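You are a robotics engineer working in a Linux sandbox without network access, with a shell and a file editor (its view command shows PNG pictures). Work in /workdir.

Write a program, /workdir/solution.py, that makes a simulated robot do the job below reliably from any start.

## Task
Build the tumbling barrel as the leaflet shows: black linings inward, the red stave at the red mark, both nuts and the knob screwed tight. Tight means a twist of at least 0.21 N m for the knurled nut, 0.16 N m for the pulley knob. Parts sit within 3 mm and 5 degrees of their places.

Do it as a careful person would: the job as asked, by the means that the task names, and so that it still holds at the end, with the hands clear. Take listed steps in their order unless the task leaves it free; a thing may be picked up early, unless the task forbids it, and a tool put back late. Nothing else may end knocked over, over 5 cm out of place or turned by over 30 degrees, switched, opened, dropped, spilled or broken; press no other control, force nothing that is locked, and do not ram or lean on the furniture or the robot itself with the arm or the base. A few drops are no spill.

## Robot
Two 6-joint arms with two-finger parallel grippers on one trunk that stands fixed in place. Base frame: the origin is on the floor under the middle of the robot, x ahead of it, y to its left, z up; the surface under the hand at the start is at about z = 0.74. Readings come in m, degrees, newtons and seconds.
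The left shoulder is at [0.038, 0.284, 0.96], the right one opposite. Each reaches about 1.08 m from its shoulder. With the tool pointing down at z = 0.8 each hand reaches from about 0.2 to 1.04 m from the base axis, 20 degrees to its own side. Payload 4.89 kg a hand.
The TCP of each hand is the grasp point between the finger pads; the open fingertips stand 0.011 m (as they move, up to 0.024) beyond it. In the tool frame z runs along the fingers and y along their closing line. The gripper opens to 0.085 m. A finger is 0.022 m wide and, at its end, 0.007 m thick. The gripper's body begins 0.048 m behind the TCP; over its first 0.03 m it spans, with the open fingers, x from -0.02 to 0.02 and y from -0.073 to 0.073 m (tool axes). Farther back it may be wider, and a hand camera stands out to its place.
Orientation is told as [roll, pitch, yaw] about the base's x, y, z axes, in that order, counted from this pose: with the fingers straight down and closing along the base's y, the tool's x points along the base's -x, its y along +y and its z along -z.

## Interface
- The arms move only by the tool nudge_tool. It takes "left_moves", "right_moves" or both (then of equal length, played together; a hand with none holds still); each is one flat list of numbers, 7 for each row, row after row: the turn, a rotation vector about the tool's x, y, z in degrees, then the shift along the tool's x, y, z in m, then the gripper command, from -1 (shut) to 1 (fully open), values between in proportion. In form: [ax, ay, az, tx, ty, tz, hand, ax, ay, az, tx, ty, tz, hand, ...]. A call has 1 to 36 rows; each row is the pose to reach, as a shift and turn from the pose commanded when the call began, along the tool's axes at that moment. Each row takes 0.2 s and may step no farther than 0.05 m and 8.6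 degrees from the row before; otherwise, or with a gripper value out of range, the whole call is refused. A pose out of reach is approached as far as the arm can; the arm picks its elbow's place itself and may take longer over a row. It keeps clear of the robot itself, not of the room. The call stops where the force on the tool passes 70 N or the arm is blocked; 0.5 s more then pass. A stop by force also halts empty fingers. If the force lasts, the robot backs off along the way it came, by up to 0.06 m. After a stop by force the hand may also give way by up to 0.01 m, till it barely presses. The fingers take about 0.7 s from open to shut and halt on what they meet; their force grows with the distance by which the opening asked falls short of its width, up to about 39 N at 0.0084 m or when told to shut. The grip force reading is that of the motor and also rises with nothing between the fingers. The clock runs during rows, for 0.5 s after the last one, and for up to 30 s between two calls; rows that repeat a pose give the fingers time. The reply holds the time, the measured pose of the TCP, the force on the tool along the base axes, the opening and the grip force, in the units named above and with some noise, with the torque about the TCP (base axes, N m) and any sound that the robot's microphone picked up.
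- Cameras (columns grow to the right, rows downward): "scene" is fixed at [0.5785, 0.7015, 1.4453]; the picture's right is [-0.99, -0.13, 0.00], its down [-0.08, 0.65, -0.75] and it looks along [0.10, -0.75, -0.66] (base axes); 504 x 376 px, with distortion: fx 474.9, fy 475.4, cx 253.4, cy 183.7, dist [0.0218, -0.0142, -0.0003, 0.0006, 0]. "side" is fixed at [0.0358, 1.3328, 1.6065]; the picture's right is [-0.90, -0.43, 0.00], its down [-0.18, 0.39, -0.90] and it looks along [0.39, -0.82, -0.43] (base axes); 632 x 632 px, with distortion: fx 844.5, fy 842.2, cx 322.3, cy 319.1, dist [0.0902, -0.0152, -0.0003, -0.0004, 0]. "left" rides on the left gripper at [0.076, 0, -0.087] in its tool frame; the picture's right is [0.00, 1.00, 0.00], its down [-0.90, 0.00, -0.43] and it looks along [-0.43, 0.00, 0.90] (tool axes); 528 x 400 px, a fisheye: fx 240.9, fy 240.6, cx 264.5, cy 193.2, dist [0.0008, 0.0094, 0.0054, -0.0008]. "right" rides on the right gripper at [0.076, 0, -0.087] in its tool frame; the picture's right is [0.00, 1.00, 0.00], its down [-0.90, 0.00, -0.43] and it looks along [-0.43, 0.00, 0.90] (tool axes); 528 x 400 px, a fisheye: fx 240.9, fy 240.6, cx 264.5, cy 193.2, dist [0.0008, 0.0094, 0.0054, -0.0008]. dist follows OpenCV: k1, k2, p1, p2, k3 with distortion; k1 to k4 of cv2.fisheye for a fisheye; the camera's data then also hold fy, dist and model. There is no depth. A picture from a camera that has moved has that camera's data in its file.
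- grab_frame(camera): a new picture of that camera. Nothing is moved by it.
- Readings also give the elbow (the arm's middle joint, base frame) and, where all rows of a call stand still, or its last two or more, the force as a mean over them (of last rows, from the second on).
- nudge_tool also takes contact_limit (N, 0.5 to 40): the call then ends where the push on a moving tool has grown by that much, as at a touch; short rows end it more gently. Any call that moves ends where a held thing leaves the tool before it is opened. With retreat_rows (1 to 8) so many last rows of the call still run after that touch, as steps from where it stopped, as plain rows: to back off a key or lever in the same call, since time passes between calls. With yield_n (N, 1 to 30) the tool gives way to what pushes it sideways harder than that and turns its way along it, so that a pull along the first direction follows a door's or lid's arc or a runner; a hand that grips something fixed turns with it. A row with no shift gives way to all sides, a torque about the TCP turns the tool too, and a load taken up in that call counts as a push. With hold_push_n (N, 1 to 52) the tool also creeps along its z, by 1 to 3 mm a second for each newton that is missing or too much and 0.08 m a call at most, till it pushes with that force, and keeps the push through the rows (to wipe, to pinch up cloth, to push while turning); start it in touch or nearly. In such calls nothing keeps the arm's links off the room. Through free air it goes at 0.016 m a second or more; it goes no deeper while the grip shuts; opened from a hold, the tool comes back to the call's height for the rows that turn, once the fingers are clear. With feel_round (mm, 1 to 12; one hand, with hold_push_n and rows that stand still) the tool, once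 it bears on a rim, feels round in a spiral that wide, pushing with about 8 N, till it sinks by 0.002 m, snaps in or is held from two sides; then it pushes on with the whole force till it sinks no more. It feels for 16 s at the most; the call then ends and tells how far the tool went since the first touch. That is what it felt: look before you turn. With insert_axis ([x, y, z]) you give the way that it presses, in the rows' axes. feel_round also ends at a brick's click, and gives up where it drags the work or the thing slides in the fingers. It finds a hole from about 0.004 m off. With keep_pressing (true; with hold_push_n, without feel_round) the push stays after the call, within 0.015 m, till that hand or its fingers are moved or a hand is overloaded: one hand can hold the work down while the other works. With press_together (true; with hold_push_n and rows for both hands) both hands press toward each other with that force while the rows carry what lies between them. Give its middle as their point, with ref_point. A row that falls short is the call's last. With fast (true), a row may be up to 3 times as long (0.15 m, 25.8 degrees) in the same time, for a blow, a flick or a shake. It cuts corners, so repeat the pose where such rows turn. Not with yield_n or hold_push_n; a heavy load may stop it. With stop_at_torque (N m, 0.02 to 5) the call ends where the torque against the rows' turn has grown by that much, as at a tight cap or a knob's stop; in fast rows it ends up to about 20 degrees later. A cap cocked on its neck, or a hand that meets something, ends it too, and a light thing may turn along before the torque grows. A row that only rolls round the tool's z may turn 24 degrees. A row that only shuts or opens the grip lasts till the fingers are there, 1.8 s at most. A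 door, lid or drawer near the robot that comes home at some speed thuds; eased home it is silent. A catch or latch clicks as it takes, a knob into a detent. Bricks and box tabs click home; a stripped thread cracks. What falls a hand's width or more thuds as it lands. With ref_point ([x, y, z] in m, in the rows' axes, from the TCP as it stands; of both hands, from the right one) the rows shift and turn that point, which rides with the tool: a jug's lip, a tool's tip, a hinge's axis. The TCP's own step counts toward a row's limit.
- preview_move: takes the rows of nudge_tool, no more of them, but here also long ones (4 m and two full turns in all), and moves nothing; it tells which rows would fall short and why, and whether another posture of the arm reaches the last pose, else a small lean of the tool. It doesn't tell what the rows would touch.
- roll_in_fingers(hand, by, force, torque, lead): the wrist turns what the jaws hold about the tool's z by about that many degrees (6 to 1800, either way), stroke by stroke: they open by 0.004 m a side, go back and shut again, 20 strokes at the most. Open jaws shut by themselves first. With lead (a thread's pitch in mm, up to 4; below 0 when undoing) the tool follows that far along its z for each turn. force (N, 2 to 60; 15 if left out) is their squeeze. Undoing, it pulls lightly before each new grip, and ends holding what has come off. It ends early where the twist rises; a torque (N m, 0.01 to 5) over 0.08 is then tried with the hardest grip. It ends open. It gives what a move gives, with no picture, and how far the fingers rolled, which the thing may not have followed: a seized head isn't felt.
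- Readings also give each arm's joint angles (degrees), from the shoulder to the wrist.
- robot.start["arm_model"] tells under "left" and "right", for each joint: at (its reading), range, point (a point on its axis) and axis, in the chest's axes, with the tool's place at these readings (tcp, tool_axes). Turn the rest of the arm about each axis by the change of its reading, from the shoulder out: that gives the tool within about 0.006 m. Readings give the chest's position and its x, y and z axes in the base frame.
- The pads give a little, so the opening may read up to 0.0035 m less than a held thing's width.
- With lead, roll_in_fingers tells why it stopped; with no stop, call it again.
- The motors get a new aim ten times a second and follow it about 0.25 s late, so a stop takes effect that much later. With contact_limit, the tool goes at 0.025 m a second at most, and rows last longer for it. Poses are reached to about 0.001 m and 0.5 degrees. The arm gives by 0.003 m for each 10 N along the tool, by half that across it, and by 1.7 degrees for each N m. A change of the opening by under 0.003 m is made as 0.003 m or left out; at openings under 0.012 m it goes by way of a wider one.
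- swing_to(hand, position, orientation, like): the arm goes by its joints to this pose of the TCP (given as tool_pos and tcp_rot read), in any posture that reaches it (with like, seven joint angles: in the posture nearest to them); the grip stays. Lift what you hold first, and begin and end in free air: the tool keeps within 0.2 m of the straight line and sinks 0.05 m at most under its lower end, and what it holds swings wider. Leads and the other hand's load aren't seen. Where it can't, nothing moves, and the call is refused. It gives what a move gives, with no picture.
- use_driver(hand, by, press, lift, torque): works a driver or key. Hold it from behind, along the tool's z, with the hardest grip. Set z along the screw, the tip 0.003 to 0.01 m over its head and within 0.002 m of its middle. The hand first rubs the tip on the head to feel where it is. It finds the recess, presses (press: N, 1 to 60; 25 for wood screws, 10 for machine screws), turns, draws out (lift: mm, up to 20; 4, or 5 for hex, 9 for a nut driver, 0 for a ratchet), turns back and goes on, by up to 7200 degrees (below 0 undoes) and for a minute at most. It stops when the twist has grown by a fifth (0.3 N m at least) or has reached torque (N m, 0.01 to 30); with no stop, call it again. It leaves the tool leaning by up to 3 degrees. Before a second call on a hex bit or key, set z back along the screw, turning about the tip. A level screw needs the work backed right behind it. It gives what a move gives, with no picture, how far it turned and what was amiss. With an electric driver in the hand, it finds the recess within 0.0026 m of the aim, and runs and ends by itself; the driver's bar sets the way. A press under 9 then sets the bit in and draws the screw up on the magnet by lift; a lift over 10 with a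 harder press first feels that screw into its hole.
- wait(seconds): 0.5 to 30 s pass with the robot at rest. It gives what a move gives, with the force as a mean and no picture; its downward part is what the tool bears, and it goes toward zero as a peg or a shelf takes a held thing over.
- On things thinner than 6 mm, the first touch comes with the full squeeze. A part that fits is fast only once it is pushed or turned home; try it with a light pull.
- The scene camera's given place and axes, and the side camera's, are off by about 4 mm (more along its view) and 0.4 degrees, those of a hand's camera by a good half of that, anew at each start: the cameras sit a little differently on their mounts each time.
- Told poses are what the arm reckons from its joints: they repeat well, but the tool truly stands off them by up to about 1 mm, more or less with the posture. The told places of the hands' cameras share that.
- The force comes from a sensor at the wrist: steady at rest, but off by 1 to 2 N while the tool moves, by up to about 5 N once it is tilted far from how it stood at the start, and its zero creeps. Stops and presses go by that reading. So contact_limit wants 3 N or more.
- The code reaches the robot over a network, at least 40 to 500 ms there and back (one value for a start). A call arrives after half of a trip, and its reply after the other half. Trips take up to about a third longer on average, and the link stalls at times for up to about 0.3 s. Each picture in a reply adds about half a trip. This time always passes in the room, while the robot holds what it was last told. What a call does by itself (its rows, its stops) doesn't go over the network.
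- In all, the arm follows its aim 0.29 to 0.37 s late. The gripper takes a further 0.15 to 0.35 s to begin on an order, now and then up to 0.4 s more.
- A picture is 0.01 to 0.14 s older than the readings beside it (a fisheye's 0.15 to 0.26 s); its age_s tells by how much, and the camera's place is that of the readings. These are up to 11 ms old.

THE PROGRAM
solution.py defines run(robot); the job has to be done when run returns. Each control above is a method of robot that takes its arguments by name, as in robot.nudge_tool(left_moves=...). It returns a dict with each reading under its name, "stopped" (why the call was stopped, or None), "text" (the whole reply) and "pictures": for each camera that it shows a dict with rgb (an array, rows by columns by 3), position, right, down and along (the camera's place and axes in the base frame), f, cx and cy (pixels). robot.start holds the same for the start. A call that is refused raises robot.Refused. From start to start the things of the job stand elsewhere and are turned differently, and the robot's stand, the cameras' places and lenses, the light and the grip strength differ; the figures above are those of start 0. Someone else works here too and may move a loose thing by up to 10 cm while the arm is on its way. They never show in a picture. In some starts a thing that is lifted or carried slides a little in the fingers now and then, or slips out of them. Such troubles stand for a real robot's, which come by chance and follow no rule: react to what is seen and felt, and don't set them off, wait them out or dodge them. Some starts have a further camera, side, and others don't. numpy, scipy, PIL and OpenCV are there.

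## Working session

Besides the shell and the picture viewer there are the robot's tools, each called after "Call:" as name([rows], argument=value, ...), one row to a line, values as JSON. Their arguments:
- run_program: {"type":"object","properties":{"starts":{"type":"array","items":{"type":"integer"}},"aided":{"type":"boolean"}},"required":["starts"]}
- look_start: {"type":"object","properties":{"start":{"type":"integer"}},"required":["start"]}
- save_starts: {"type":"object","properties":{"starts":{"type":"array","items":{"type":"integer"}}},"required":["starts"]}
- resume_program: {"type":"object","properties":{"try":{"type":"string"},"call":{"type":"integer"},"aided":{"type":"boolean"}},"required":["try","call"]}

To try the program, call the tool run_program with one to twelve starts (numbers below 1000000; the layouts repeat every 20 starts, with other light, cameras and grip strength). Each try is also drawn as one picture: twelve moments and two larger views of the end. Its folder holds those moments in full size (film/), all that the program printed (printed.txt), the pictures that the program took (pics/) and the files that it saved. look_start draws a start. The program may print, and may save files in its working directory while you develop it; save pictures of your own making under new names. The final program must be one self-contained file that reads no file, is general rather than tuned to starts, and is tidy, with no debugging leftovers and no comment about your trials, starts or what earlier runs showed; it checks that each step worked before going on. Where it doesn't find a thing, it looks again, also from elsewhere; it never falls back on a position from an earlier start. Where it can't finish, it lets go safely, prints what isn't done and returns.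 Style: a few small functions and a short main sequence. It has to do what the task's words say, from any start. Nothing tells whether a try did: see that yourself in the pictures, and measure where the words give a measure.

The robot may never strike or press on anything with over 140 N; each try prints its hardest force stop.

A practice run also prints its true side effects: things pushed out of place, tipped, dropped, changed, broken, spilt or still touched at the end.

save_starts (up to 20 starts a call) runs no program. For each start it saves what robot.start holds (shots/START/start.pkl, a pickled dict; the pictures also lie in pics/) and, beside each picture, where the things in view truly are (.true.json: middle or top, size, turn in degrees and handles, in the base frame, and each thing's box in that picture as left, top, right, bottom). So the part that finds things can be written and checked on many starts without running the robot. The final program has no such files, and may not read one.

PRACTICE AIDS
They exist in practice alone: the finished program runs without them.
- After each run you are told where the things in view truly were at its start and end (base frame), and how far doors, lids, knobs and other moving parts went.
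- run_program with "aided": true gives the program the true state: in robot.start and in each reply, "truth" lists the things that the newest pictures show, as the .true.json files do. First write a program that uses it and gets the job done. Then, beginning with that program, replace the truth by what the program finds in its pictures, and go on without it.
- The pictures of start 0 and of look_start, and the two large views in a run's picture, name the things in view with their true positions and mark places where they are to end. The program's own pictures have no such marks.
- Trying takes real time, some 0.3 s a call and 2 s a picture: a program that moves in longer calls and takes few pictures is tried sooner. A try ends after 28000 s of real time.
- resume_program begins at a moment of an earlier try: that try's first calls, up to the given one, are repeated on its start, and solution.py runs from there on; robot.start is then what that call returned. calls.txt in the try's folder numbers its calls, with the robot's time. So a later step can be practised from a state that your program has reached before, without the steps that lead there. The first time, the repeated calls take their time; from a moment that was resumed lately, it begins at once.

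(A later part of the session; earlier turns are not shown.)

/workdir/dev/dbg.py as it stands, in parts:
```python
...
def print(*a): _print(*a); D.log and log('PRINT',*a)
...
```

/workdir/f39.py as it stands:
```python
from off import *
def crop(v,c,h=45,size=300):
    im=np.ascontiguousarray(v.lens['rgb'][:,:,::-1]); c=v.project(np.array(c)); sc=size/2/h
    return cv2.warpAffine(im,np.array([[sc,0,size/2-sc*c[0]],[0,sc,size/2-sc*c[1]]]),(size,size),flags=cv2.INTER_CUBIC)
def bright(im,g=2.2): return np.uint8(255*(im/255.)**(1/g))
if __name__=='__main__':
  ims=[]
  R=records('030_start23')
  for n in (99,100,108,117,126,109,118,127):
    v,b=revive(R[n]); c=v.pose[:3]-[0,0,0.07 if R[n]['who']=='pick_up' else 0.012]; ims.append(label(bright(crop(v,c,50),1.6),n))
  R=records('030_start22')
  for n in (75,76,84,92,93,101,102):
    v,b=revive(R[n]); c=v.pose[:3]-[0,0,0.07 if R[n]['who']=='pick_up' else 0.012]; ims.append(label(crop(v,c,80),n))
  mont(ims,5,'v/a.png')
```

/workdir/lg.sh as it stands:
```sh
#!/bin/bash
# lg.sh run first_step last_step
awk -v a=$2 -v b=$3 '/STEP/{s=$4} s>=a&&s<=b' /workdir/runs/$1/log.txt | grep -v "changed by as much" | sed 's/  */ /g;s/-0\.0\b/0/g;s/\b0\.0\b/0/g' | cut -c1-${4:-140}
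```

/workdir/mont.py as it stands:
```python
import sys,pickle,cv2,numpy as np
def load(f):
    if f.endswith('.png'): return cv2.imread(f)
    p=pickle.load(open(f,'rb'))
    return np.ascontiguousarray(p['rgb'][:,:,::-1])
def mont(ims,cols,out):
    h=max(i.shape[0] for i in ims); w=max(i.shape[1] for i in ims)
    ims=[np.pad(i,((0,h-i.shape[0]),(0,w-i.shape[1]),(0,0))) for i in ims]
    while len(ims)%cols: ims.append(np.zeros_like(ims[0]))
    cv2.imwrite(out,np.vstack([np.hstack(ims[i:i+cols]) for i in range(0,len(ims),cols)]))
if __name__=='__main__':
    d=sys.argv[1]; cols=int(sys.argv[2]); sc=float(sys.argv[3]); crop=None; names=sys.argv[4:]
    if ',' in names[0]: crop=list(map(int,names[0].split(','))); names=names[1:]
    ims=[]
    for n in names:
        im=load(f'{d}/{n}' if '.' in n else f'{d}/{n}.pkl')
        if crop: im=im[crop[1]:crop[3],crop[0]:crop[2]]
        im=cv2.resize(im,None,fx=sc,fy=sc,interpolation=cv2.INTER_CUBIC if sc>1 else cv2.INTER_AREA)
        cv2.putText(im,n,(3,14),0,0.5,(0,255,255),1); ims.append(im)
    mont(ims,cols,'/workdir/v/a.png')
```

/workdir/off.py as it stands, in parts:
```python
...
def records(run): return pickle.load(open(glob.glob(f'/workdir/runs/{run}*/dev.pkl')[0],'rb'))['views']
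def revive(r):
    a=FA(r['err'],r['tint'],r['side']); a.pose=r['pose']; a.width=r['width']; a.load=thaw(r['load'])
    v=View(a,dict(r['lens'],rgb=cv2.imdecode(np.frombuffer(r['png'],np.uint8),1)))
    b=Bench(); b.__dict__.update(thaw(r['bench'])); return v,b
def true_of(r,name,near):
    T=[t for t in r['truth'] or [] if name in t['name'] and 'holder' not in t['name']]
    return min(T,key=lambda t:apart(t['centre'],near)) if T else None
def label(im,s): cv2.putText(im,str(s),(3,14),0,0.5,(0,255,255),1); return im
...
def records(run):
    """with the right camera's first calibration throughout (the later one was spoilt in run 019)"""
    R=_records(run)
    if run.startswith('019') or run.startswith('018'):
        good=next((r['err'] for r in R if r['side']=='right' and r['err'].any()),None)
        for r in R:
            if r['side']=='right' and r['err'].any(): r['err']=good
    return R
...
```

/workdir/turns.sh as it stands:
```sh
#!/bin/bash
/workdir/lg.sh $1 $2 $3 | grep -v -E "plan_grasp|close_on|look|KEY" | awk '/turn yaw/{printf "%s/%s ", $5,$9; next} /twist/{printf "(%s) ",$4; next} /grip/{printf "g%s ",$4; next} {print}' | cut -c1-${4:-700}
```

```bash
cd /workdir; ./lg.sh 033_start25 15 18 150 | grep -v -E "turn yaw| look|  fit|search" | cut -c1-150 | head -120
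```

```text
339 0 STEP 15 the spacer
339 0 plan_grasp -> [405.0 27.5 764.9|0 0 40.0]
344 663 find_flat spacer 0.37 [408.2 27.0 740.0|0 0 0]
346 667 feel close_on [-0.1 0.2 -0.1|-0.2 -0.3 0] F [ 0.3 -0.2 0.1] w 0.0432
347 669 grip 0 F [ 0.1 -0.1 -0.1] 21.5
347 669 PRINT Trouble with the spacer: the fingers missed the spacer.
363 696 fit measure_barrel m0.77 d [0.1 -1.1 0|0 0 0.3] 
377 718 loose nut[ 453. -388.] spacer[455. -28.] nut[ 465. -158.] spacer[768. 85.] pulley[ 560. -455.] knob[ 653. -508.]
377 718 recover -> None
388 737 fit measure_barrel m0.80 d [0.3 0 0|0 0 -0.1] 
388 737 find_flat spacer -0.17 [601.5 -76.8 889.3|40.9 61.6 266.9]
388 737 find_flat spacer -0.17 [601.5 -76.8 889.3|40.9 61.6 266.9]
388 737 plan_grasp -> [453.9 -28.1 767.0|7.5 -13.0 30.0]
391 745 find_flat spacer 0.40 [455.3 -27.1 740.0|0 0 0]
393 749 feel close_on [0.2 -0.3 -0.2|-0.1 -0.2 -0.1] F [-0.6 -0.1 -0.4] w 0.0439
394 751 grip 0.0221 F [-0.3 -0.4 -0.5] 26.8
395 752 free_spot -> [ 0.4343 -0.0477 0.74 ]
398 760 feel set_aside [0.6 -0.3 6.0|-0.1 0 0] F [-0.5 0.8 0. ] w 0.0221
400 763 set_aside -> None
400 763 plan_grasp -> [434.3 -47.7 764.9|0 0 50.0]
403 768 find_flat spacer 0.40 [434.6 -48.0 740.0|0 0 0]
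405 772 feel close_on [-0.1 -0.4 -0.1|0.1 0.1 0] F [-0.1 -0.6 0.2] w 0.0439
406 774 grip 0.0216 F [ 0. -0.9 0.2] 26.8
410 782 fit has_slid m0.99 d [0.1 0 0|0 0 0] 
410 782 fit barrel_has_moved m0.76 d [0.4 0.1 0|0 0 -0.5] 
413 790 feel press_home [-0.2 0.4 4.0|0.1 -0.1 -0.3] F [-0.4 -0.3 1.2] w 0.0216
415 792 STEP 16 the spacer
415 792 plan_grasp -> [767.5 85.0 764.9|0 0 -30.0]
418 798 find_flat spacer 0.40 [768.4 84.1 740.0|0 0 0]
420 802 feel close_on [-0.1 -0.9 0.3|-0.1 0 0.2] F [ 0.4 -0.6 -0.2] w 0.0437
421 804 grip 0.0216 F [ 0.3 -1.2 -0.2] 26.2
424 812 DROP spacer [622.2 -64.8 955.0|0 0 23.1]
424 812 PRINT Trouble with the spacer: test drop.
439 837 fit measure_barrel m0.77 d [-0.1 0.3 0|0 0 0.1] 
455 861 loose nut[ 453. -388.] nut[ 465. -158.] pulley[ 560. -455.] knob[ 650. -508.]
455 861 recover -> None
468 882 fit measure_barrel m0.75 d [0.1 0 0|0 0 0] 
468 882 find_flat spacer 0.40 [646.0 -40.5 883.7|0.5 8.2 267.0]
468 882 find_flat spacer 0.40 [646.0 -40.5 883.7|0.5 8.2 267.0]
468 882 plan_grasp -> [649.6 -40.8 908.4|0.5 8.2 -63.0]
471 892 find_flat spacer 0.37 [645.6 -40.6 883.7|0.5 8.2 267.0]
473 896 feel close_on [-0.4 -0.1 -0.3|0.1 0.1 -0.3] F [ 0.2 -1.5 0.4] w 0.0432
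474 897 grip 0.0221 F [-0.4 -1.4 1. ] 27.2
475 899 free_spot -> [ 0.7191 -0.1408 0.74 ]
481 916 feel set_aside [0.2 -0.9 9.1|-0.2 0 -0.1] F [ 0.1 -0.2 1. ] w 0.0221
483 919 set_aside -> None
483 919 plan_grasp -> [719.1 -140.8 764.9|0 0 79.9]
486 923 find_flat spacer 0.40 [719.7 -141.2 740.0|0 0 419.9]
488 927 feel close_on [-0.6 0.7 0.1|0 0.1 -0.3] F [-0.1 -0.2 -0.2] w 0.0437
489 929 grip 0.0221 F [ 0. -0.3 -0.1] 26.8
493 938 fit has_slid m0.99 d [0.3 0 0|0 0 0] 
493 938 fit barrel_has_moved m0.54 d [-0.4 0.3 0|0 0 0.3] 
496 943 feel press_home [0.1 0.5 28.5|0.3 0 -0.1] F [-1. -0.5 0.4] w 0.0221
497 945 feel press_home [0 0.1 28.6|0 0 0] F [ 0.4 -0.7 0.2] w 0.0221
498 948 feel press_home [-0.3 0.2 4.1|0 0 0] F [-0.4 -0.3 0. ] w 0.0221
500 951 STEP 17 the nut
500 951 plan_grasp -> [452.5 -387.5 764.8|0 0 -20.0]
503 957 find_flat nut 0.27 [451.6 -387.0 740.0|0 0 0]
505 961 feel close_on [0.1 -0.4 0.5|-0.1 -0.1 0.2] F [ 0.4 -0.6 -0.3] w 0.0499
506 963 grip 0.0281 F [-0.2 -0.5 -0.4] 26.8
510 980 SOUND heard: thud
510 980 DROP nut [554.3 -84.7 925.0|0 0.1 171.2]
510 980 PRINT Trouble with the nut: test drop.
523 1006 fit measure_barrel m0.80 d [-0.2 -0.1 0|0 0 0.1] 
535 1026 loose nut[ 465. -158.] pulley[ 560. -455.] knob[ 653. -508.] nut[ 548. -105.]
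535 1026 recover -> None
544 1042 fit measure_barrel m0.81 d [0.1 0.1 0|0 0 0] 
544 1042 find_flat nut -0.15 [607.0 -0.7 886.3|-9.4 10.9 267.1]
544 1042 find_flat nut -0.16 [604.3 -2.3 895.4|-7.9 5.1 267.1]
544 1042 plan_grasp -> [465.0 -157.5 764.8|0 0 20.0]
547 1051 find_flat nut 0.32 [462.6 -158.2 740.0|0 0 0]
549 1054 feel close_on [0.3 -0.9 -0.2|-0.3 0 0] F [-0.1 -0.7 -0.4] w 0.0492
550 1057 grip 0.0281 F [-0.7 -1. -0.3] 26.3
555 1073 fit has_slid m0.76 d [0.5 0 0|0 0 0] 
555 1073 fit barrel_has_moved m0.82 d [-0.3 -0.2 0|0 0 0.2] 
558 1078 feel press_home [0.2 0.4 4.3|0 0 -0.1] F [-0.1 -0.5 -0.2] w 0.0281
565 1092 grip 0.0271 F [ 0.6 -1.8 -0.5] 26.5
570 1104 grip 0.0276 F [-0.1 -0.9 -0.4] 27.4
575 1115 grip 0.0281 F [-0.1 -1.2 -0.2] 26.8
580 1127 grip 0.0276 F [ 0.7 -0.7 -0.2] 27.0
585 1138 grip 0.0271 F [ 0. -1.2 -0.2] 27.0
588 1144 STEP 18 the nut
588 1144 plan_grasp -> [546.4 -106.9 767.3|21.7 -12.5 60.0]
591 1152 find_flat nut 0.30 [551.3 -99.0 740.0|0 0 0]
593 1156 feel close_on [0.4 0.3 0.6|-0.2 0 0.3] F [-0.2 1.7 -1.3] w 0.0496
594 1158 grip 0.0281 F [-2. -0.4 -1.6] 26.9
595 1160 free_spot -> [ 0.5202 -0.1609 0.74 ]
598 1171 feel set_aside [0.5 0.3 6.0|-0.3 0 0.2] F [ 0.5 1.5 -1.2] w 0.0281
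600 1174 set_aside -> None
600 1174 plan_grasp -> [520.2 -160.9 764.8|0 0 15.2]
605 1182 find_flat nut 0.25 [520.6 -160.9 740.0|0 0 -44.8]
607 1185 feel close_on [0.2 0.9 0.1|0.1 0 -0.2] F [-0.1 -0.8 -0.5] w 0.0499
608 1188 grip 0.0281 F [-0.2 -0.5 -0.5] 27.3
609 1189 free_spot -> [ 0.4906 -0.2009 0.74 ]
612 1196 feel set_aside [-0.7 0.8 6.2|0.1 -0.1 -0.1] F [ 0.2 -0.6 -0.4] w 0.0281
614 1200 set_aside -> None
617 1208 feel close_on [0.4 0 -0.3|0.1 0.1 0.1] F [-1.5 -1.9 -0.7] w 0.046
618 1210 grip 0.0281 F [-1.5 -1.7 -0.5] 26.9
619 1212 pick_fallen -> None
619 1212 free_spot -> [ 0.4987 -0.2091 0.74 ]
624 1225 feel set_aside [-0.1 0.2 7.1|0 0 -0.1] F [1. 1.2 1.2] w 0.0281
626 1228 set_aside -> None
626 1228 PRINT Trouble with the nut: test rim.
643 1256 fit measure_barrel m0.72 d [0.1 0.6 0|0 0 -0.1] 
659 1280 loose pulley[ 560. -455.] knob[ 653. -508.] nut[ 493. -243.]
659 1280 recover -> None
668 1296 fit measure_barrel m0.71 d [0.1 -0.1 0|0 0 0] 
668 1296 find_flat nut -0.11 [608.1 -0.7 887.6|-10.5 5.4 267.0]
668 1296 find_flat nut -0.15 [606.7 -0.3 896.0|-1.9 -3.5 267.0]
668 1296 plan_grasp -> [492.5 -242.5 764.8|0 0 10.0]
671 1305 find_flat nut -0.19 [493.7 -250.8 740.0|0 0 0]
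671 1305 find_lying 1.00 [491.0 -239.5 740.0|0 0 -22.5]
674 1313 feel close_on [0.1 0.2 0|-0.2 0.3 0.1] F [-1.4 -3.4 -0.1] w 0.046
675 1315 grip 0.0271 F [-0.7 -3. 0.2] 26.8
676 1316 pick_fallen -> None
676 1316 free_spot -> [ 0.5017 -0.2439 0.74 ]
679 1327 feel set_aside [0.1 0.2 12.5|0 0 0] F [0.5 1. 0.4] w 0.0271
681 1330 set_aside -> None
681 1330 plan_grasp -> [501.7 -243.9 764.8|0 0 5.0]
684 1335 find_flat nut 0.27 [502.4 -244.0 740.0|0 0 -15.0]
```

View /workdir/runs/033_start25/film.png

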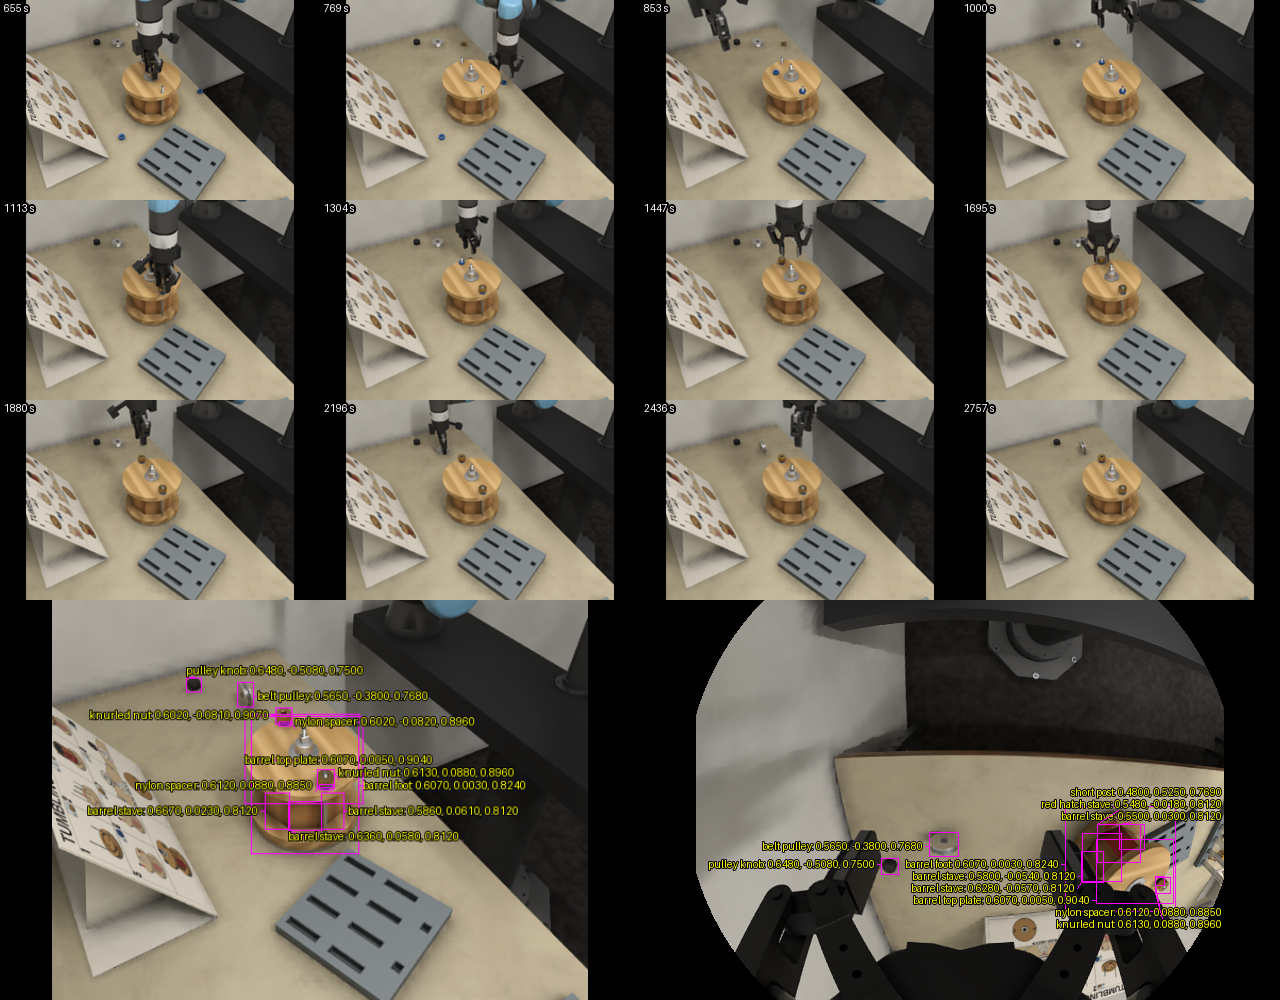

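```bash
cd /workdir; ./lg.sh 033_start25 18 18 150 | grep -v -E " look|search" | tail -n +42 | awk '/turn yaw/{printf "%s/%s/%s ", $5,$7,$9; next} {print}' | cut -c1-400;  ./turns.sh 033_start25 19 23 600
```

```text
692 1356 fit has_slid m0.75 d [0.5 0 0|0 0 0] 
692 1356 fit barrel_has_moved m0.58 d [-0.7 0.8 0|0 0 -0.4] 
695 1361 feel press_home [-0.2 0.1 12.6|-0.1 0.2 0.1] F [-1.2 -0.4 -0.6] w 0.0276
696 1363 feel press_home [-0.2 0 12.2|0 0 0] F [-0.1 -0.9 -1. ] w 0.0276
697 1364 feel press_home [-0.3 0.1 11.7|0 0 0] F [-0.2 -0.3 -2.1] w 0.0276
698 1374 STOP stopped in row 3 (right hand): it sank and bears again, or is held from two sides; the commanded pose is now the measured one
699 1375 feel press_home [0.1 0 -0.4|0 0 0] F [ 0.8 -1.2 -1.2] w 0.0271
-135/916.8/-0.02 706 1390 grip 0.0281 F [ 0.1 0.6 -0.7] 26.8
-135/917.6/-0.01 711 1401 grip 0.0276 F [ 1.1 -0.4 -0.6] 27.2
-135/916.9/-0.02 716 1413 grip 0.0271 F [ 0.7 -0.3 -0.7] 26.1
-136/915.6/-0.02 721 1424 grip 0.0281 F [ 0.4 -0.5 -1.4] 26.7
-135/914.7/-0.02 726 1436 grip 0.0276 F [ 0.1 -0.4 -0.9] 26.7
-78/913.3/0.01 
729 1442 STEP 19 tightening the nut
733 1453 fit barrel_has_moved m0.51 d [0.4 -0.5 0|0 0 0.3] 
736 1458 feel screw_home [0.3 -0.3 -0.1|-0.1 0.2 0] F [ 0.7 -0.6 0.4] w 0.042
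g0.0281 134/0.00 79/0.01 25/0.00 -29/0.00 -83/0.01 g0.0281 133/0.01 79/0.05 25/0.04 -15/-0.08! 752 1515 STEP 20 tightening the nut
755 1523 fit barrel_has_moved m0.75 d [-1.7 0.5 0|0 0 -0.7] 
760 1531 feel screw_home [-0.1 -0.2 -0.4|0.2 0.1 0.3] F [ 0.2 -0.9 -0.6] w 0.042
g0.0276 121/-0.02 67/0.00 13/-0.01 -41/-0.03 -95/-0.01 g0.0271 121/0.00 67/-0.02 13/-0.02 -41/-0.02 -95/-0.01 g0.0271 121/-0.03 67/0.00 13/-0.02 -41/-0.04 -95/-0.01 g0.0271 121/-0.02 67/-0.03 13/-0.03 -41/-0.02 -95/-0.01 g0.0268 121/-0.02 67/-0.01 13/-0.01 -41/-0.03 -95/-0.01 g0.0268 121/-0.03 67/-0.03 13/-0.02 -41/-0.04 -95/-0.02 g0.0268 121/-0.02 67/-0.03 13/-0.02 -41/-0.02 -95/-0.01 g0.0268 121/-0.02 67/-0.02 13/-0.04 -41/-0.02 -95/0.00 g0.0268 121/-0.04 67/-0.02 13/-0.02 -41/-0.05 -95/-0.04 g0.0268 164/-0.03! 847 1811 STEP 21 tightening the nut
852 1816 fit barrel_has_moved m0.55 d [0.2 0.1 0|0 0 0] 
855 1822 feel screw_home [0.1 0.2 0|0 -0.1 0.1] F [ 0. -0.5 -0.4] w 0.0408
g0.0276 154/-0.09! 148/0.15 142/0.17 137/0.19 130/0.22 124/0.16 118/0.21 112/0.21 106/0.23 100/0.20 94/0.18 869 1842 STEP 22 tightening the nut
874 1849 fit barrel_has_moved m0.50 d [-2.3 0.3 0|0 0 -1.3] 
886 1873 fit measure_barrel m0.52 d [-1.1 0.7 0|0 0 -0.7] 
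891 1880 fit barrel_has_moved m0.50 d [-0.7 0.3 0|0 0 -0.4] 
894 1885 feel screw_home [-0.1 -0.1 -0.7|-0.1 0.3 0.1] F [ 0. -0.3 0.3] w 0.0415
g0.0276 121/-0.02 67/-0.01 13/0.01 -41/-0.02 -95/-0.03 g0.0276 121/-0.02 67/-0.01 13/0.00 -41/-0.02 -95/-0.02 g0.0276 121/-0.02 67/-0.02 13/-0.02 -41/0.00 -95/-0.03 g0.0276 121/-0.02 67/-0.02 13/-0.03 -41/-0.01 -95/0.00 g0.0276 121/0.00 67/0.00 13/-0.01 -41/-0.01 -95/-0.01 g0.0271 121/-0.01 67/-0.01 13/-0.02 -41/-0.02 -95/-0.02 g0.0271 121/-0.01 67/-0.02 13/0.00 -41/-0.02 -95/-0.01 g0.0271 160/-0.02! 154/-0.01 149/0.01 142/-0.03 136/-0.02 131/-0.03 124/-0.02 119/0.00 112/-0.03 107/-0.03 101/-0.01 977 2123 STEP 23 tightening the nut
980 2128 fit barrel_has_moved m0.49 d [-0.2 -0.4 0|0 0 -0.3] 
983 2134 feel screw_home [0.5 -0.2 -0.3|-0.1 0.2 0.1] F [ 0.6 0. -0.2] w 0.0413
g0.0281 134/0.07 90/-0.09! 85/0.27 79/0.19 73/0.12 67/0.00 61/0.28 55/0.26 49/0.18 43/0.11 37/0.01 31/0.27 
```

```bash
cd /workdir; ./lg.sh 033_start25 24 24 150 | grep -v -E " look|search|measure_b" | cut -c1-150 | head -70
```

```text
998 2159 STEP 24 the pulley
998 2159 plan_grasp -> [559.8 -454.9 763.2|-5.1 -14.1 -20.0]
1003 2168 find_flat pulley 0.35 [558.8 -455.8 740.0|0 0 31.5]
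1005 2172 feel close_on [0 0 -0.3|0.1 0 0.3] F [ 0.4 0.1 -0.4] w 0.0785
1006 2174 grip 0.0559 F [ 0.4 0. -0.1] 26.7
1007 2175 free_spot -> [ 0.5586 -0.3857 0.74 ]
1010 2183 feel set_aside [0.4 -0.1 6.2|0.1 -0.1 0.2] F [0.9 0.5 0.2] w 0.0559
1012 2186 set_aside -> None
1012 2186 plan_grasp -> [558.6 -385.7 761.0|0 0 -14.8]
1015 2190 find_flat pulley 0.37 [558.7 -385.8 740.0|0 0 43.4]
1017 2194 feel close_on [-0.1 -0.4 0.1|-0.3 0.2 0.1] F [ 0.8 -0.4 -0.6] w 0.078
1018 2196 grip 0.0556 F [ 0.9 0. -0.5] 27.0
1019 2198 free_spot -> [ 0.5587 -0.3858 0.74 ]
1022 2205 feel set_aside [0 -0.1 6.0|-0.3 0.1 -0.1] F [ 0.4 -0.4 0.1] w 0.0556
1024 2208 set_aside -> None
1027 2216 feel close_on [-0.8 0.1 0.5|0.3 0.1 0] F [-0.6 -4.2 2.2] w 0.0748
1028 2218 grip 0.0552 F [-0.7 -4. 2.2] 26.6
1029 2220 pick_fallen -> None
1029 2220 free_spot -> [ 0.565 -0.3795 0.74 ]
1034 2234 feel set_aside [0.5 -0.8 5.8|-0.4 0.1 -0.1] F [0.4 2.5 0. ] w 0.0552
1035 2235 TROUBLE in set_aside the right arm cannot reach [ 0.359 -0.269 0.812 -0.209 -45.001 0.134]
1035 2235 PRINT Trouble with the pulley: the right arm cannot reach [ 0.359 -0.269 0.812 -0.209 -45.001 0.134].
1072 2292 loose knob[ 650. -508.] pulley[740. 220.]
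1072 2292 recover -> None
1087 2315 find_flat pulley -0.01 [607.0 5.1 881.0|17.7 14.3 247.9]
1087 2315 find_flat pulley -0.15 [599.2 7.6 899.5|8.8 24.1 361.4]
1087 2315 plan_grasp -> [739.4 220.2 763.9|-8.6 -23.5 -20.0]
1092 2330 find_flat pulley -0.11 [747.5 211.4 740.0|0 0 32.6]
1092 2330 find_lying 0.80 [720.5 238.0 740.0|0 0 7.5]
1092 2330 TROUBLE in pick_fallen there is no room to take the pulley
1092 2330 PRINT Trouble with the pulley: there is no room to take the pulley.
1125 2381 loose knob[ 653. -505.] pulley[540. 315.]
1125 2381 recover -> None
1134 2397 find_flat pulley -0.06 [607.1 4.9 879.3|17.4 12.7 270.7]
1134 2397 find_flat pulley -0.27 [611.0 8.3 904.0|17.9 -8.6 352.5]
1134 2397 plan_grasp -> [541.2 314.3 763.8|17.5 30.3 -30.0]
1139 2412 find_flat pulley -0.44 [546.3 301.6 740.0|0 0 12.8]
1139 2412 find_lying 1.00 [556.5 300.0 740.0|0 0 75.0]
1142 2422 feel close_on [-0.7 -0.2 -0.5|0.1 0.1 0.2] F [ 0. -0.7 0. ] w 0.0744
1143 2425 grip 0 F [-2.2 -2.1 12.6] 16.9
1143 2425 TROUBLE in pick_fallen the fingers missed the pulley
1143 2425 PRINT Trouble with the pulley: the fingers missed the pulley.
1145 2428 STOP stopped in row 4 (right hand): the held thing left the tool; the commanded pose is now the measured one
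1169 2470 loose knob[ 653. -508.] pulley[675. 377.]
1169 2470 recover -> None
1178 2486 find_flat pulley -0.10 [605.0 1.6 881.2|4.6 21.6 254.1]
1178 2486 find_flat pulley -0.31 [617.3 3.0 902.6|-2.8 -29.5 257.9]
1178 2486 plan_grasp -> [674.8 376.9 763.9|23.5 -8.6 70.0]
1181 2496 find_flat pulley -0.45 [677.4 363.5 740.0|0 0 17.5]
1181 2496 find_lying 0.70 [667.5 359.5 740.0|0 0 -22.5]
1181 2496 PRINT Trouble with the pulley: the pulley is no longer where it was.
1208 2543 loose knob[ 650. -508.] pulley[740. 220.]
1208 2543 recover -> None
1219 2561 find_flat pulley -0.06 [607.7 5.6 880.9|18.7 9.4 302.4]
1219 2561 find_flat pulley -0.20 [601.1 6.9 898.9|4.3 17.6 352.8]
1219 2561 plan_grasp -> [739.4 220.2 763.9|-8.6 -23.5 -20.0]
1222 2574 find_flat pulley -0.14 [748.0 211.5 740.0|0 0 32.9]
1222 2574 find_lying 0.80 [720.5 238.0 740.0|0 0 7.5]
1222 2574 TROUBLE in pick_fallen there is no room to take the pulley
1222 2574 PRINT Trouble with the pulley: there is no room to take the pulley.
1249 2618 loose knob[ 653. -508.] pulley[540. 315.]
1249 2618 recover -> None
1258 2634 find_flat pulley -0.05 [607.2 5.2 881.5|18.7 12.9 322.4]
1258 2634 find_flat pulley -0.30 [590.8 -6.7 904.6|2.3 0.6 315.7]
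1258 2634 plan_grasp -> [541.2 314.3 763.8|17.5 30.3 -30.0]
1261 2646 find_flat pulley -0.47 [547.9 302.6 740.0|0 0 14.8]
1261 2646 find_lying 1.00 [556.5 300.0 740.0|0 0 75.0]
1264 2657 feel close_on [0 -0.3 0|0 0 -0.2] F [0.3 0. 0.5] w 0.0744
1265 2659 STOP stopped in row 1 (right hand): the held thing left the tool; the commanded pose is now the measured one
1265 2659 grip 0 F [-0.6 -0.7 0.8] 19.6
```

```bash
cd /workdir; cat > f44.py <<'E'
from off import *
from f39 import crop,bright
R=records('033_start25'); last=None
for r in R:
    T=[(t['name'][-6:],tuple(np.round(t['centre'],4)),t['tilt']) for t in r['truth'] or [] if any(k in t['name'] for k in ('spacer','nut','top plate')) and t['centre'][2]>0.85 and (t['centre'][1]<-0.05 or 'plate' in t['name'])]
    if T!=last and r['call']<860: print(r['n'],r['call'],r['who'],r['step'][:2],*[f"{n} {np.round(np.array(c)*1000,1)} {t}" for n,c,t in T])
    last=T
E
python3 f44.py
```

```text
0 344 pick_up 15  plate [608.   2. 900.] 0
27 493 line_up 16  plate [608.   2. 900.] 0 spacer [603. -83. 980.] 0
28 503 pick_up 17  plate [608.   2. 900.] 0 spacer [603. -82. 886.] 0
54 684 pick_up 18
55 692 line_up 18  plate [608.   2. 900.] 0 spacer [603. -82. 886.] 0 ed nut [604. -82. 982.] 180
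56 733 screw_home 19  plate [608.   2. 900.] 0 spacer [602. -83. 886.] 0 ed nut [603. -83. 897.] 180
57 755 screw_home 20  plate [607.   3. 901.] 1 spacer [602. -82. 888.] 1 ed nut [602. -82. 899.] 179
58 852 screw_home 21  plate [608.   4. 901.] 1 spacer [604. -82. 888.] 1 ed nut [603. -83. 899.] 179
```

```bash
cd /workdir; cat > f45.py <<'E'
from off import *
from f39 import crop,bright
R=records('033_start25'); ims=[]
for r in R:
    if r['step'][:2] in('17','18') and r['who'] in('pick_up','line_up'):
        v,b=revive(r); t=true_of(r,'nut',v.pose)
        if t is None: continue
        ims.append(label(bright(crop(v,t['centre'],36,300),1.5),'%d %s tilt %s'%(r['n'],r['who'],t['tilt'])))
        print(r['n'],t)
mont(ims,4,'v/a.png')
E
python3 f45.py | cut -c1-260
```

```text
28 {'name': 'knurled nut', 'centre': [0.451, -0.387, 0.746], 'size': [0.028, 0.028, 0.013], 'yaw': -48.0, 'tilt': 0, 'foot_top_z': [0.74, 0.753]}
39 {'name': 'knurled nut', 'centre': [0.462, -0.158, 0.746], 'size': [0.028, 0.028, 0.013], 'yaw': -72.0, 'tilt': 0, 'foot_top_z': [0.74, 0.753]}
40 {'name': 'knurled nut', 'centre': [0.612, 0.087, 0.981], 'size': [0.028, 0.028, 0.013], 'yaw': 90.0, 'tilt': 0, 'foot_top_z': [0.975, 0.988]}
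41 {'name': 'knurled nut', 'centre': [0.551, -0.099, 0.746], 'size': [0.028, 0.028, 0.013], 'yaw': 147.0, 'tilt': 0, 'foot_top_z': [0.74, 0.753]}
42 {'name': 'knurled nut', 'centre': [0.52, -0.161, 0.746], 'size': [0.028, 0.028, 0.013], 'yaw': 102.0, 'tilt': 0, 'foot_top_z': [0.74, 0.753]}
53 {'name': 'knurled nut', 'centre': [0.49, -0.239, 0.754], 'size': [0.028, 0.028, 0.013], 'yaw': 74.0, 'tilt': 90, 'foot_top_z': [0.737, 0.772]}
55 {'name': 'knurled nut', 'centre': [0.604, -0.082, 0.982], 'size': [0.028, 0.028, 0.013], 'yaw': -43.0, 'tilt': 180, 'foot_top_z': [0.975, 0.988]}
```

View /workdir/v/a.png

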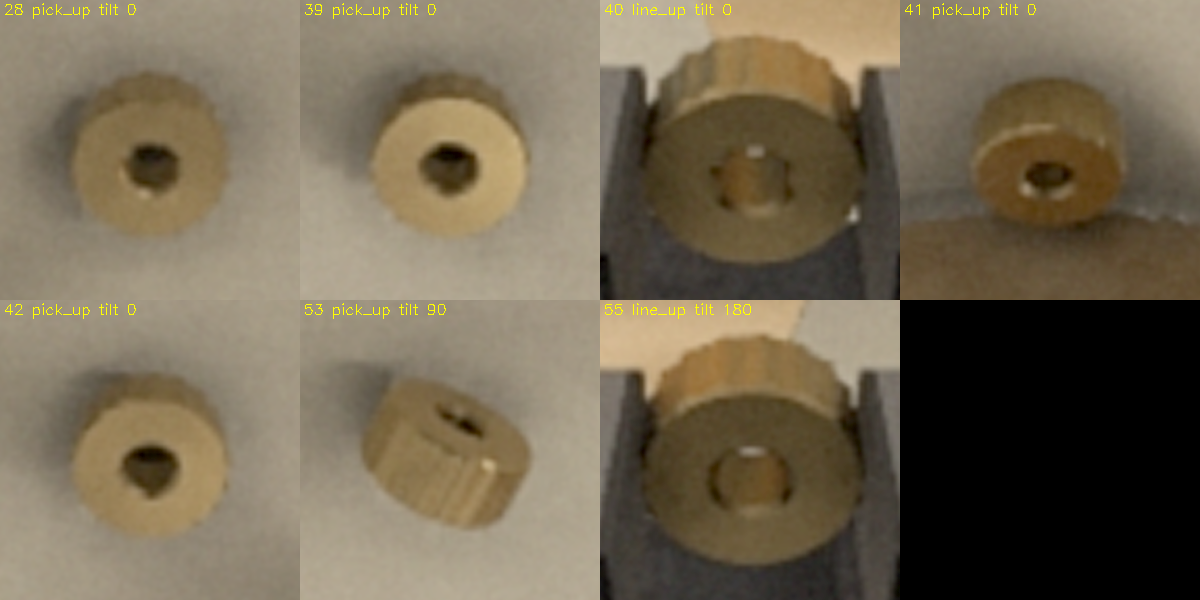

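```bash
cd /workdir; for r in runs/02[89]_* runs/030_*; do r=$(basename $r); echo -n "$r: "; for s in 17 18 25; do ./lg.sh $r $s $s | grep "feel press_home" | awk '{printf "%s ", $7}' | sed 's/|[^ ]*//g'; echo -n " | "; done; echo; done; for s in 20 21 22 23 24 25; do echo "== $s"; ./turns.sh 030_start$s 19 27 500 | grep -v -E "fit|feel|search|find_|loose|STEP 2[45]" | sed 's/[0-9]* [0-9]* STEP.*//; s/g0\.[0-9]* /g /g' | grep '!' | cut -c1-260; grep -m1 " grip 0.02" runs/030_start$s/log.txt | awk '{print $NF}'; done
```

```text
028_start0:  |  |  | 
028_start10:  |  |  | 
028_start15:  |  |  | 
028_start19:  |  |  | 
028_start3:  |  |  | 
028_start4:  |  |  | 
028_start7:  |  |  | 
028_start9:  |  |  | 
029_start11:  |  |  | 
029_start14:  |  |  | 
030_start20: 12.4 10.9 4.2  | 4.3  | 3.7  | 
030_start21: 11.5 4.3  | 12.6 12.7 12.7 4.3  | 3.7  | 
030_start22: 12.4 4.1  | 4.0  | 3.7  | 
030_start23: 4.5  | 4.6  | 10.2 10.2 10.2 10.1 10.1 10.1 10.1 10.1 10.0 10.1 10.4 10.3 10.4 10.2 10.2 10.2 10.2 10.2 10.2 10.0 10.1 10.1 10.1 9.9 10.0  | 
030_start24: 12.4 4.7  | 4.1  | 3.8  | 
030_start25: 4.3  | 12.1 4.2  | 4.3  | 
== 20
g 129/0.05 75/0.05 21/0.04 -33/0.04 -87/0.04 g 129/0.05 75/0.06 24/-0.05! 
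g 117/0.04 63/0.05 9/0.05 -45/0.06 -99/0.04 g 117/0.08 63/0.11 23/-0.17! 
g 173/-0.18! 168/0.22 162/0.22 156/0.26 151/0.29 145/0.31 138/0.21 132/0.17 126/0.13 120/0.05 115/0.28 
g 168/-0.09! 163/0.26 157/0.28 151/0.30 145/0.28 139/0.20 132/0.16 126/0.09 120/0.18 115/0.26 109/0.20 
g 123/0.05 69/0.08 15/0.05 -39/0.05 -93/0.06 g 123/0.06 95/-0.23! 90/0.29 
g 177/-0.15! 172/0.49 
20.7
== 21
g 124/0.10 70/0.06 16/0.05 -38/0.08 -92/0.09 g 124/0.09 70/0.10 32/-0.03! 
g 148/-0.10! 143/0.26 136/0.32 131/0.35 
g 123/0.08 69/0.07 15/0.06 -39/0.09 -93/0.07 g 123/0.07 95/-0.20! 90/0.33 
g 176/-0.26! 171/0.31 
40.2
== 22
g 125/0.03 71/0.04 17/0.03 -37/0.03 -91/0.03 g 125/0.06 71/0.05 22/-0.03! 
g 108/0.03 54/0.05 0/0.05 -54/0.04 -108/0.05 g 108/0.09 55/-0.04! 
g 161/-0.14! 156/0.23 150/0.22 144/0.23 138/0.27 132/0.34 126/0.27 120/0.21 114/0.17 107/0.13 102/0.06 
g 130/-0.14! 124/0.22 119/0.23 113/0.27 107/0.25 101/0.26 95/0.30 89/0.29 82/0.19 77/0.17 70/0.12 
g 117/0.04 63/0.06 9/0.04 -45/0.03 -99/0.02 g 117/0.02 92/-0.21! 87/0.28 
g 170/-0.17! 165/0.47 
20.0
== 23
g 129/0.04 75/0.03 21/0.03 -33/0.04 -87/0.02 g 129/0.05 75/0.05 53/-0.33! 
g 151/-0.17! 146/0.26 140/0.30 134/0.29 128/0.33 123/0.38 
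g 153/-0.20! 148/0.28 142/0.22 136/0.26 130/0.30 124/0.18 118/0.29 112/0.38 
41.6
== 24
g 128/0.00 74/0.01 21/0.01 -34/0.03 -88/0.01 g 128/0.02 74/0.03 32/-0.11! 
g 118/0.01 64/0.03 10/0.01 -44/0.04 -98/0.06 g 118/0.07 64/0.11 40/-0.18! 
g 175/-0.20! 170/0.21 164/0.21 158/0.27 152/0.27 146/0.31 140/0.39 
g 169/-0.23! 164/0.24 158/0.23 152/0.31 146/0.32 141/0.32 135/0.37 
g 123/0.03 70/0.03 16/0.02 -38/0.03 -93/0.05 g 155/-0.06! 149/0.19 143/0.25 137/0.19 131/0.24 125/0.26 
g 154/-0.23! 149/0.29 
39.1
== 25
g 133/0.03 79/0.02 25/0.01 -29/0.01 -83/0.02 g 133/0.03 79/0.06 63/-0.22! 
g 121/0.03 67/0.02 13/0.01 -41/0.02 -95/0.03 g 121/0.05 67/0.07 22/-0.17! 
g 134/0.13 106/0.02! 101/0.25 95/0.23 88/0.15 82/0.07 77/0.18 71/0.31 65/0.22 59/0.15 53/0.10 47/0.08 
g 170/-0.23! 165/0.22 159/0.29 153/0.25 147/0.28 141/0.31 135/0.31 129/0.22 123/0.18 117/0.10 110/0.10 
g 128/0.02 74/0.02 20/0.02 -34/0.02 -88/0.01 g 128/0.01 99/-0.27! 94/0.27 88/0.28 
g 181/-0.33! 176/0.25 170/0.12 164/0.40 
26.5
```

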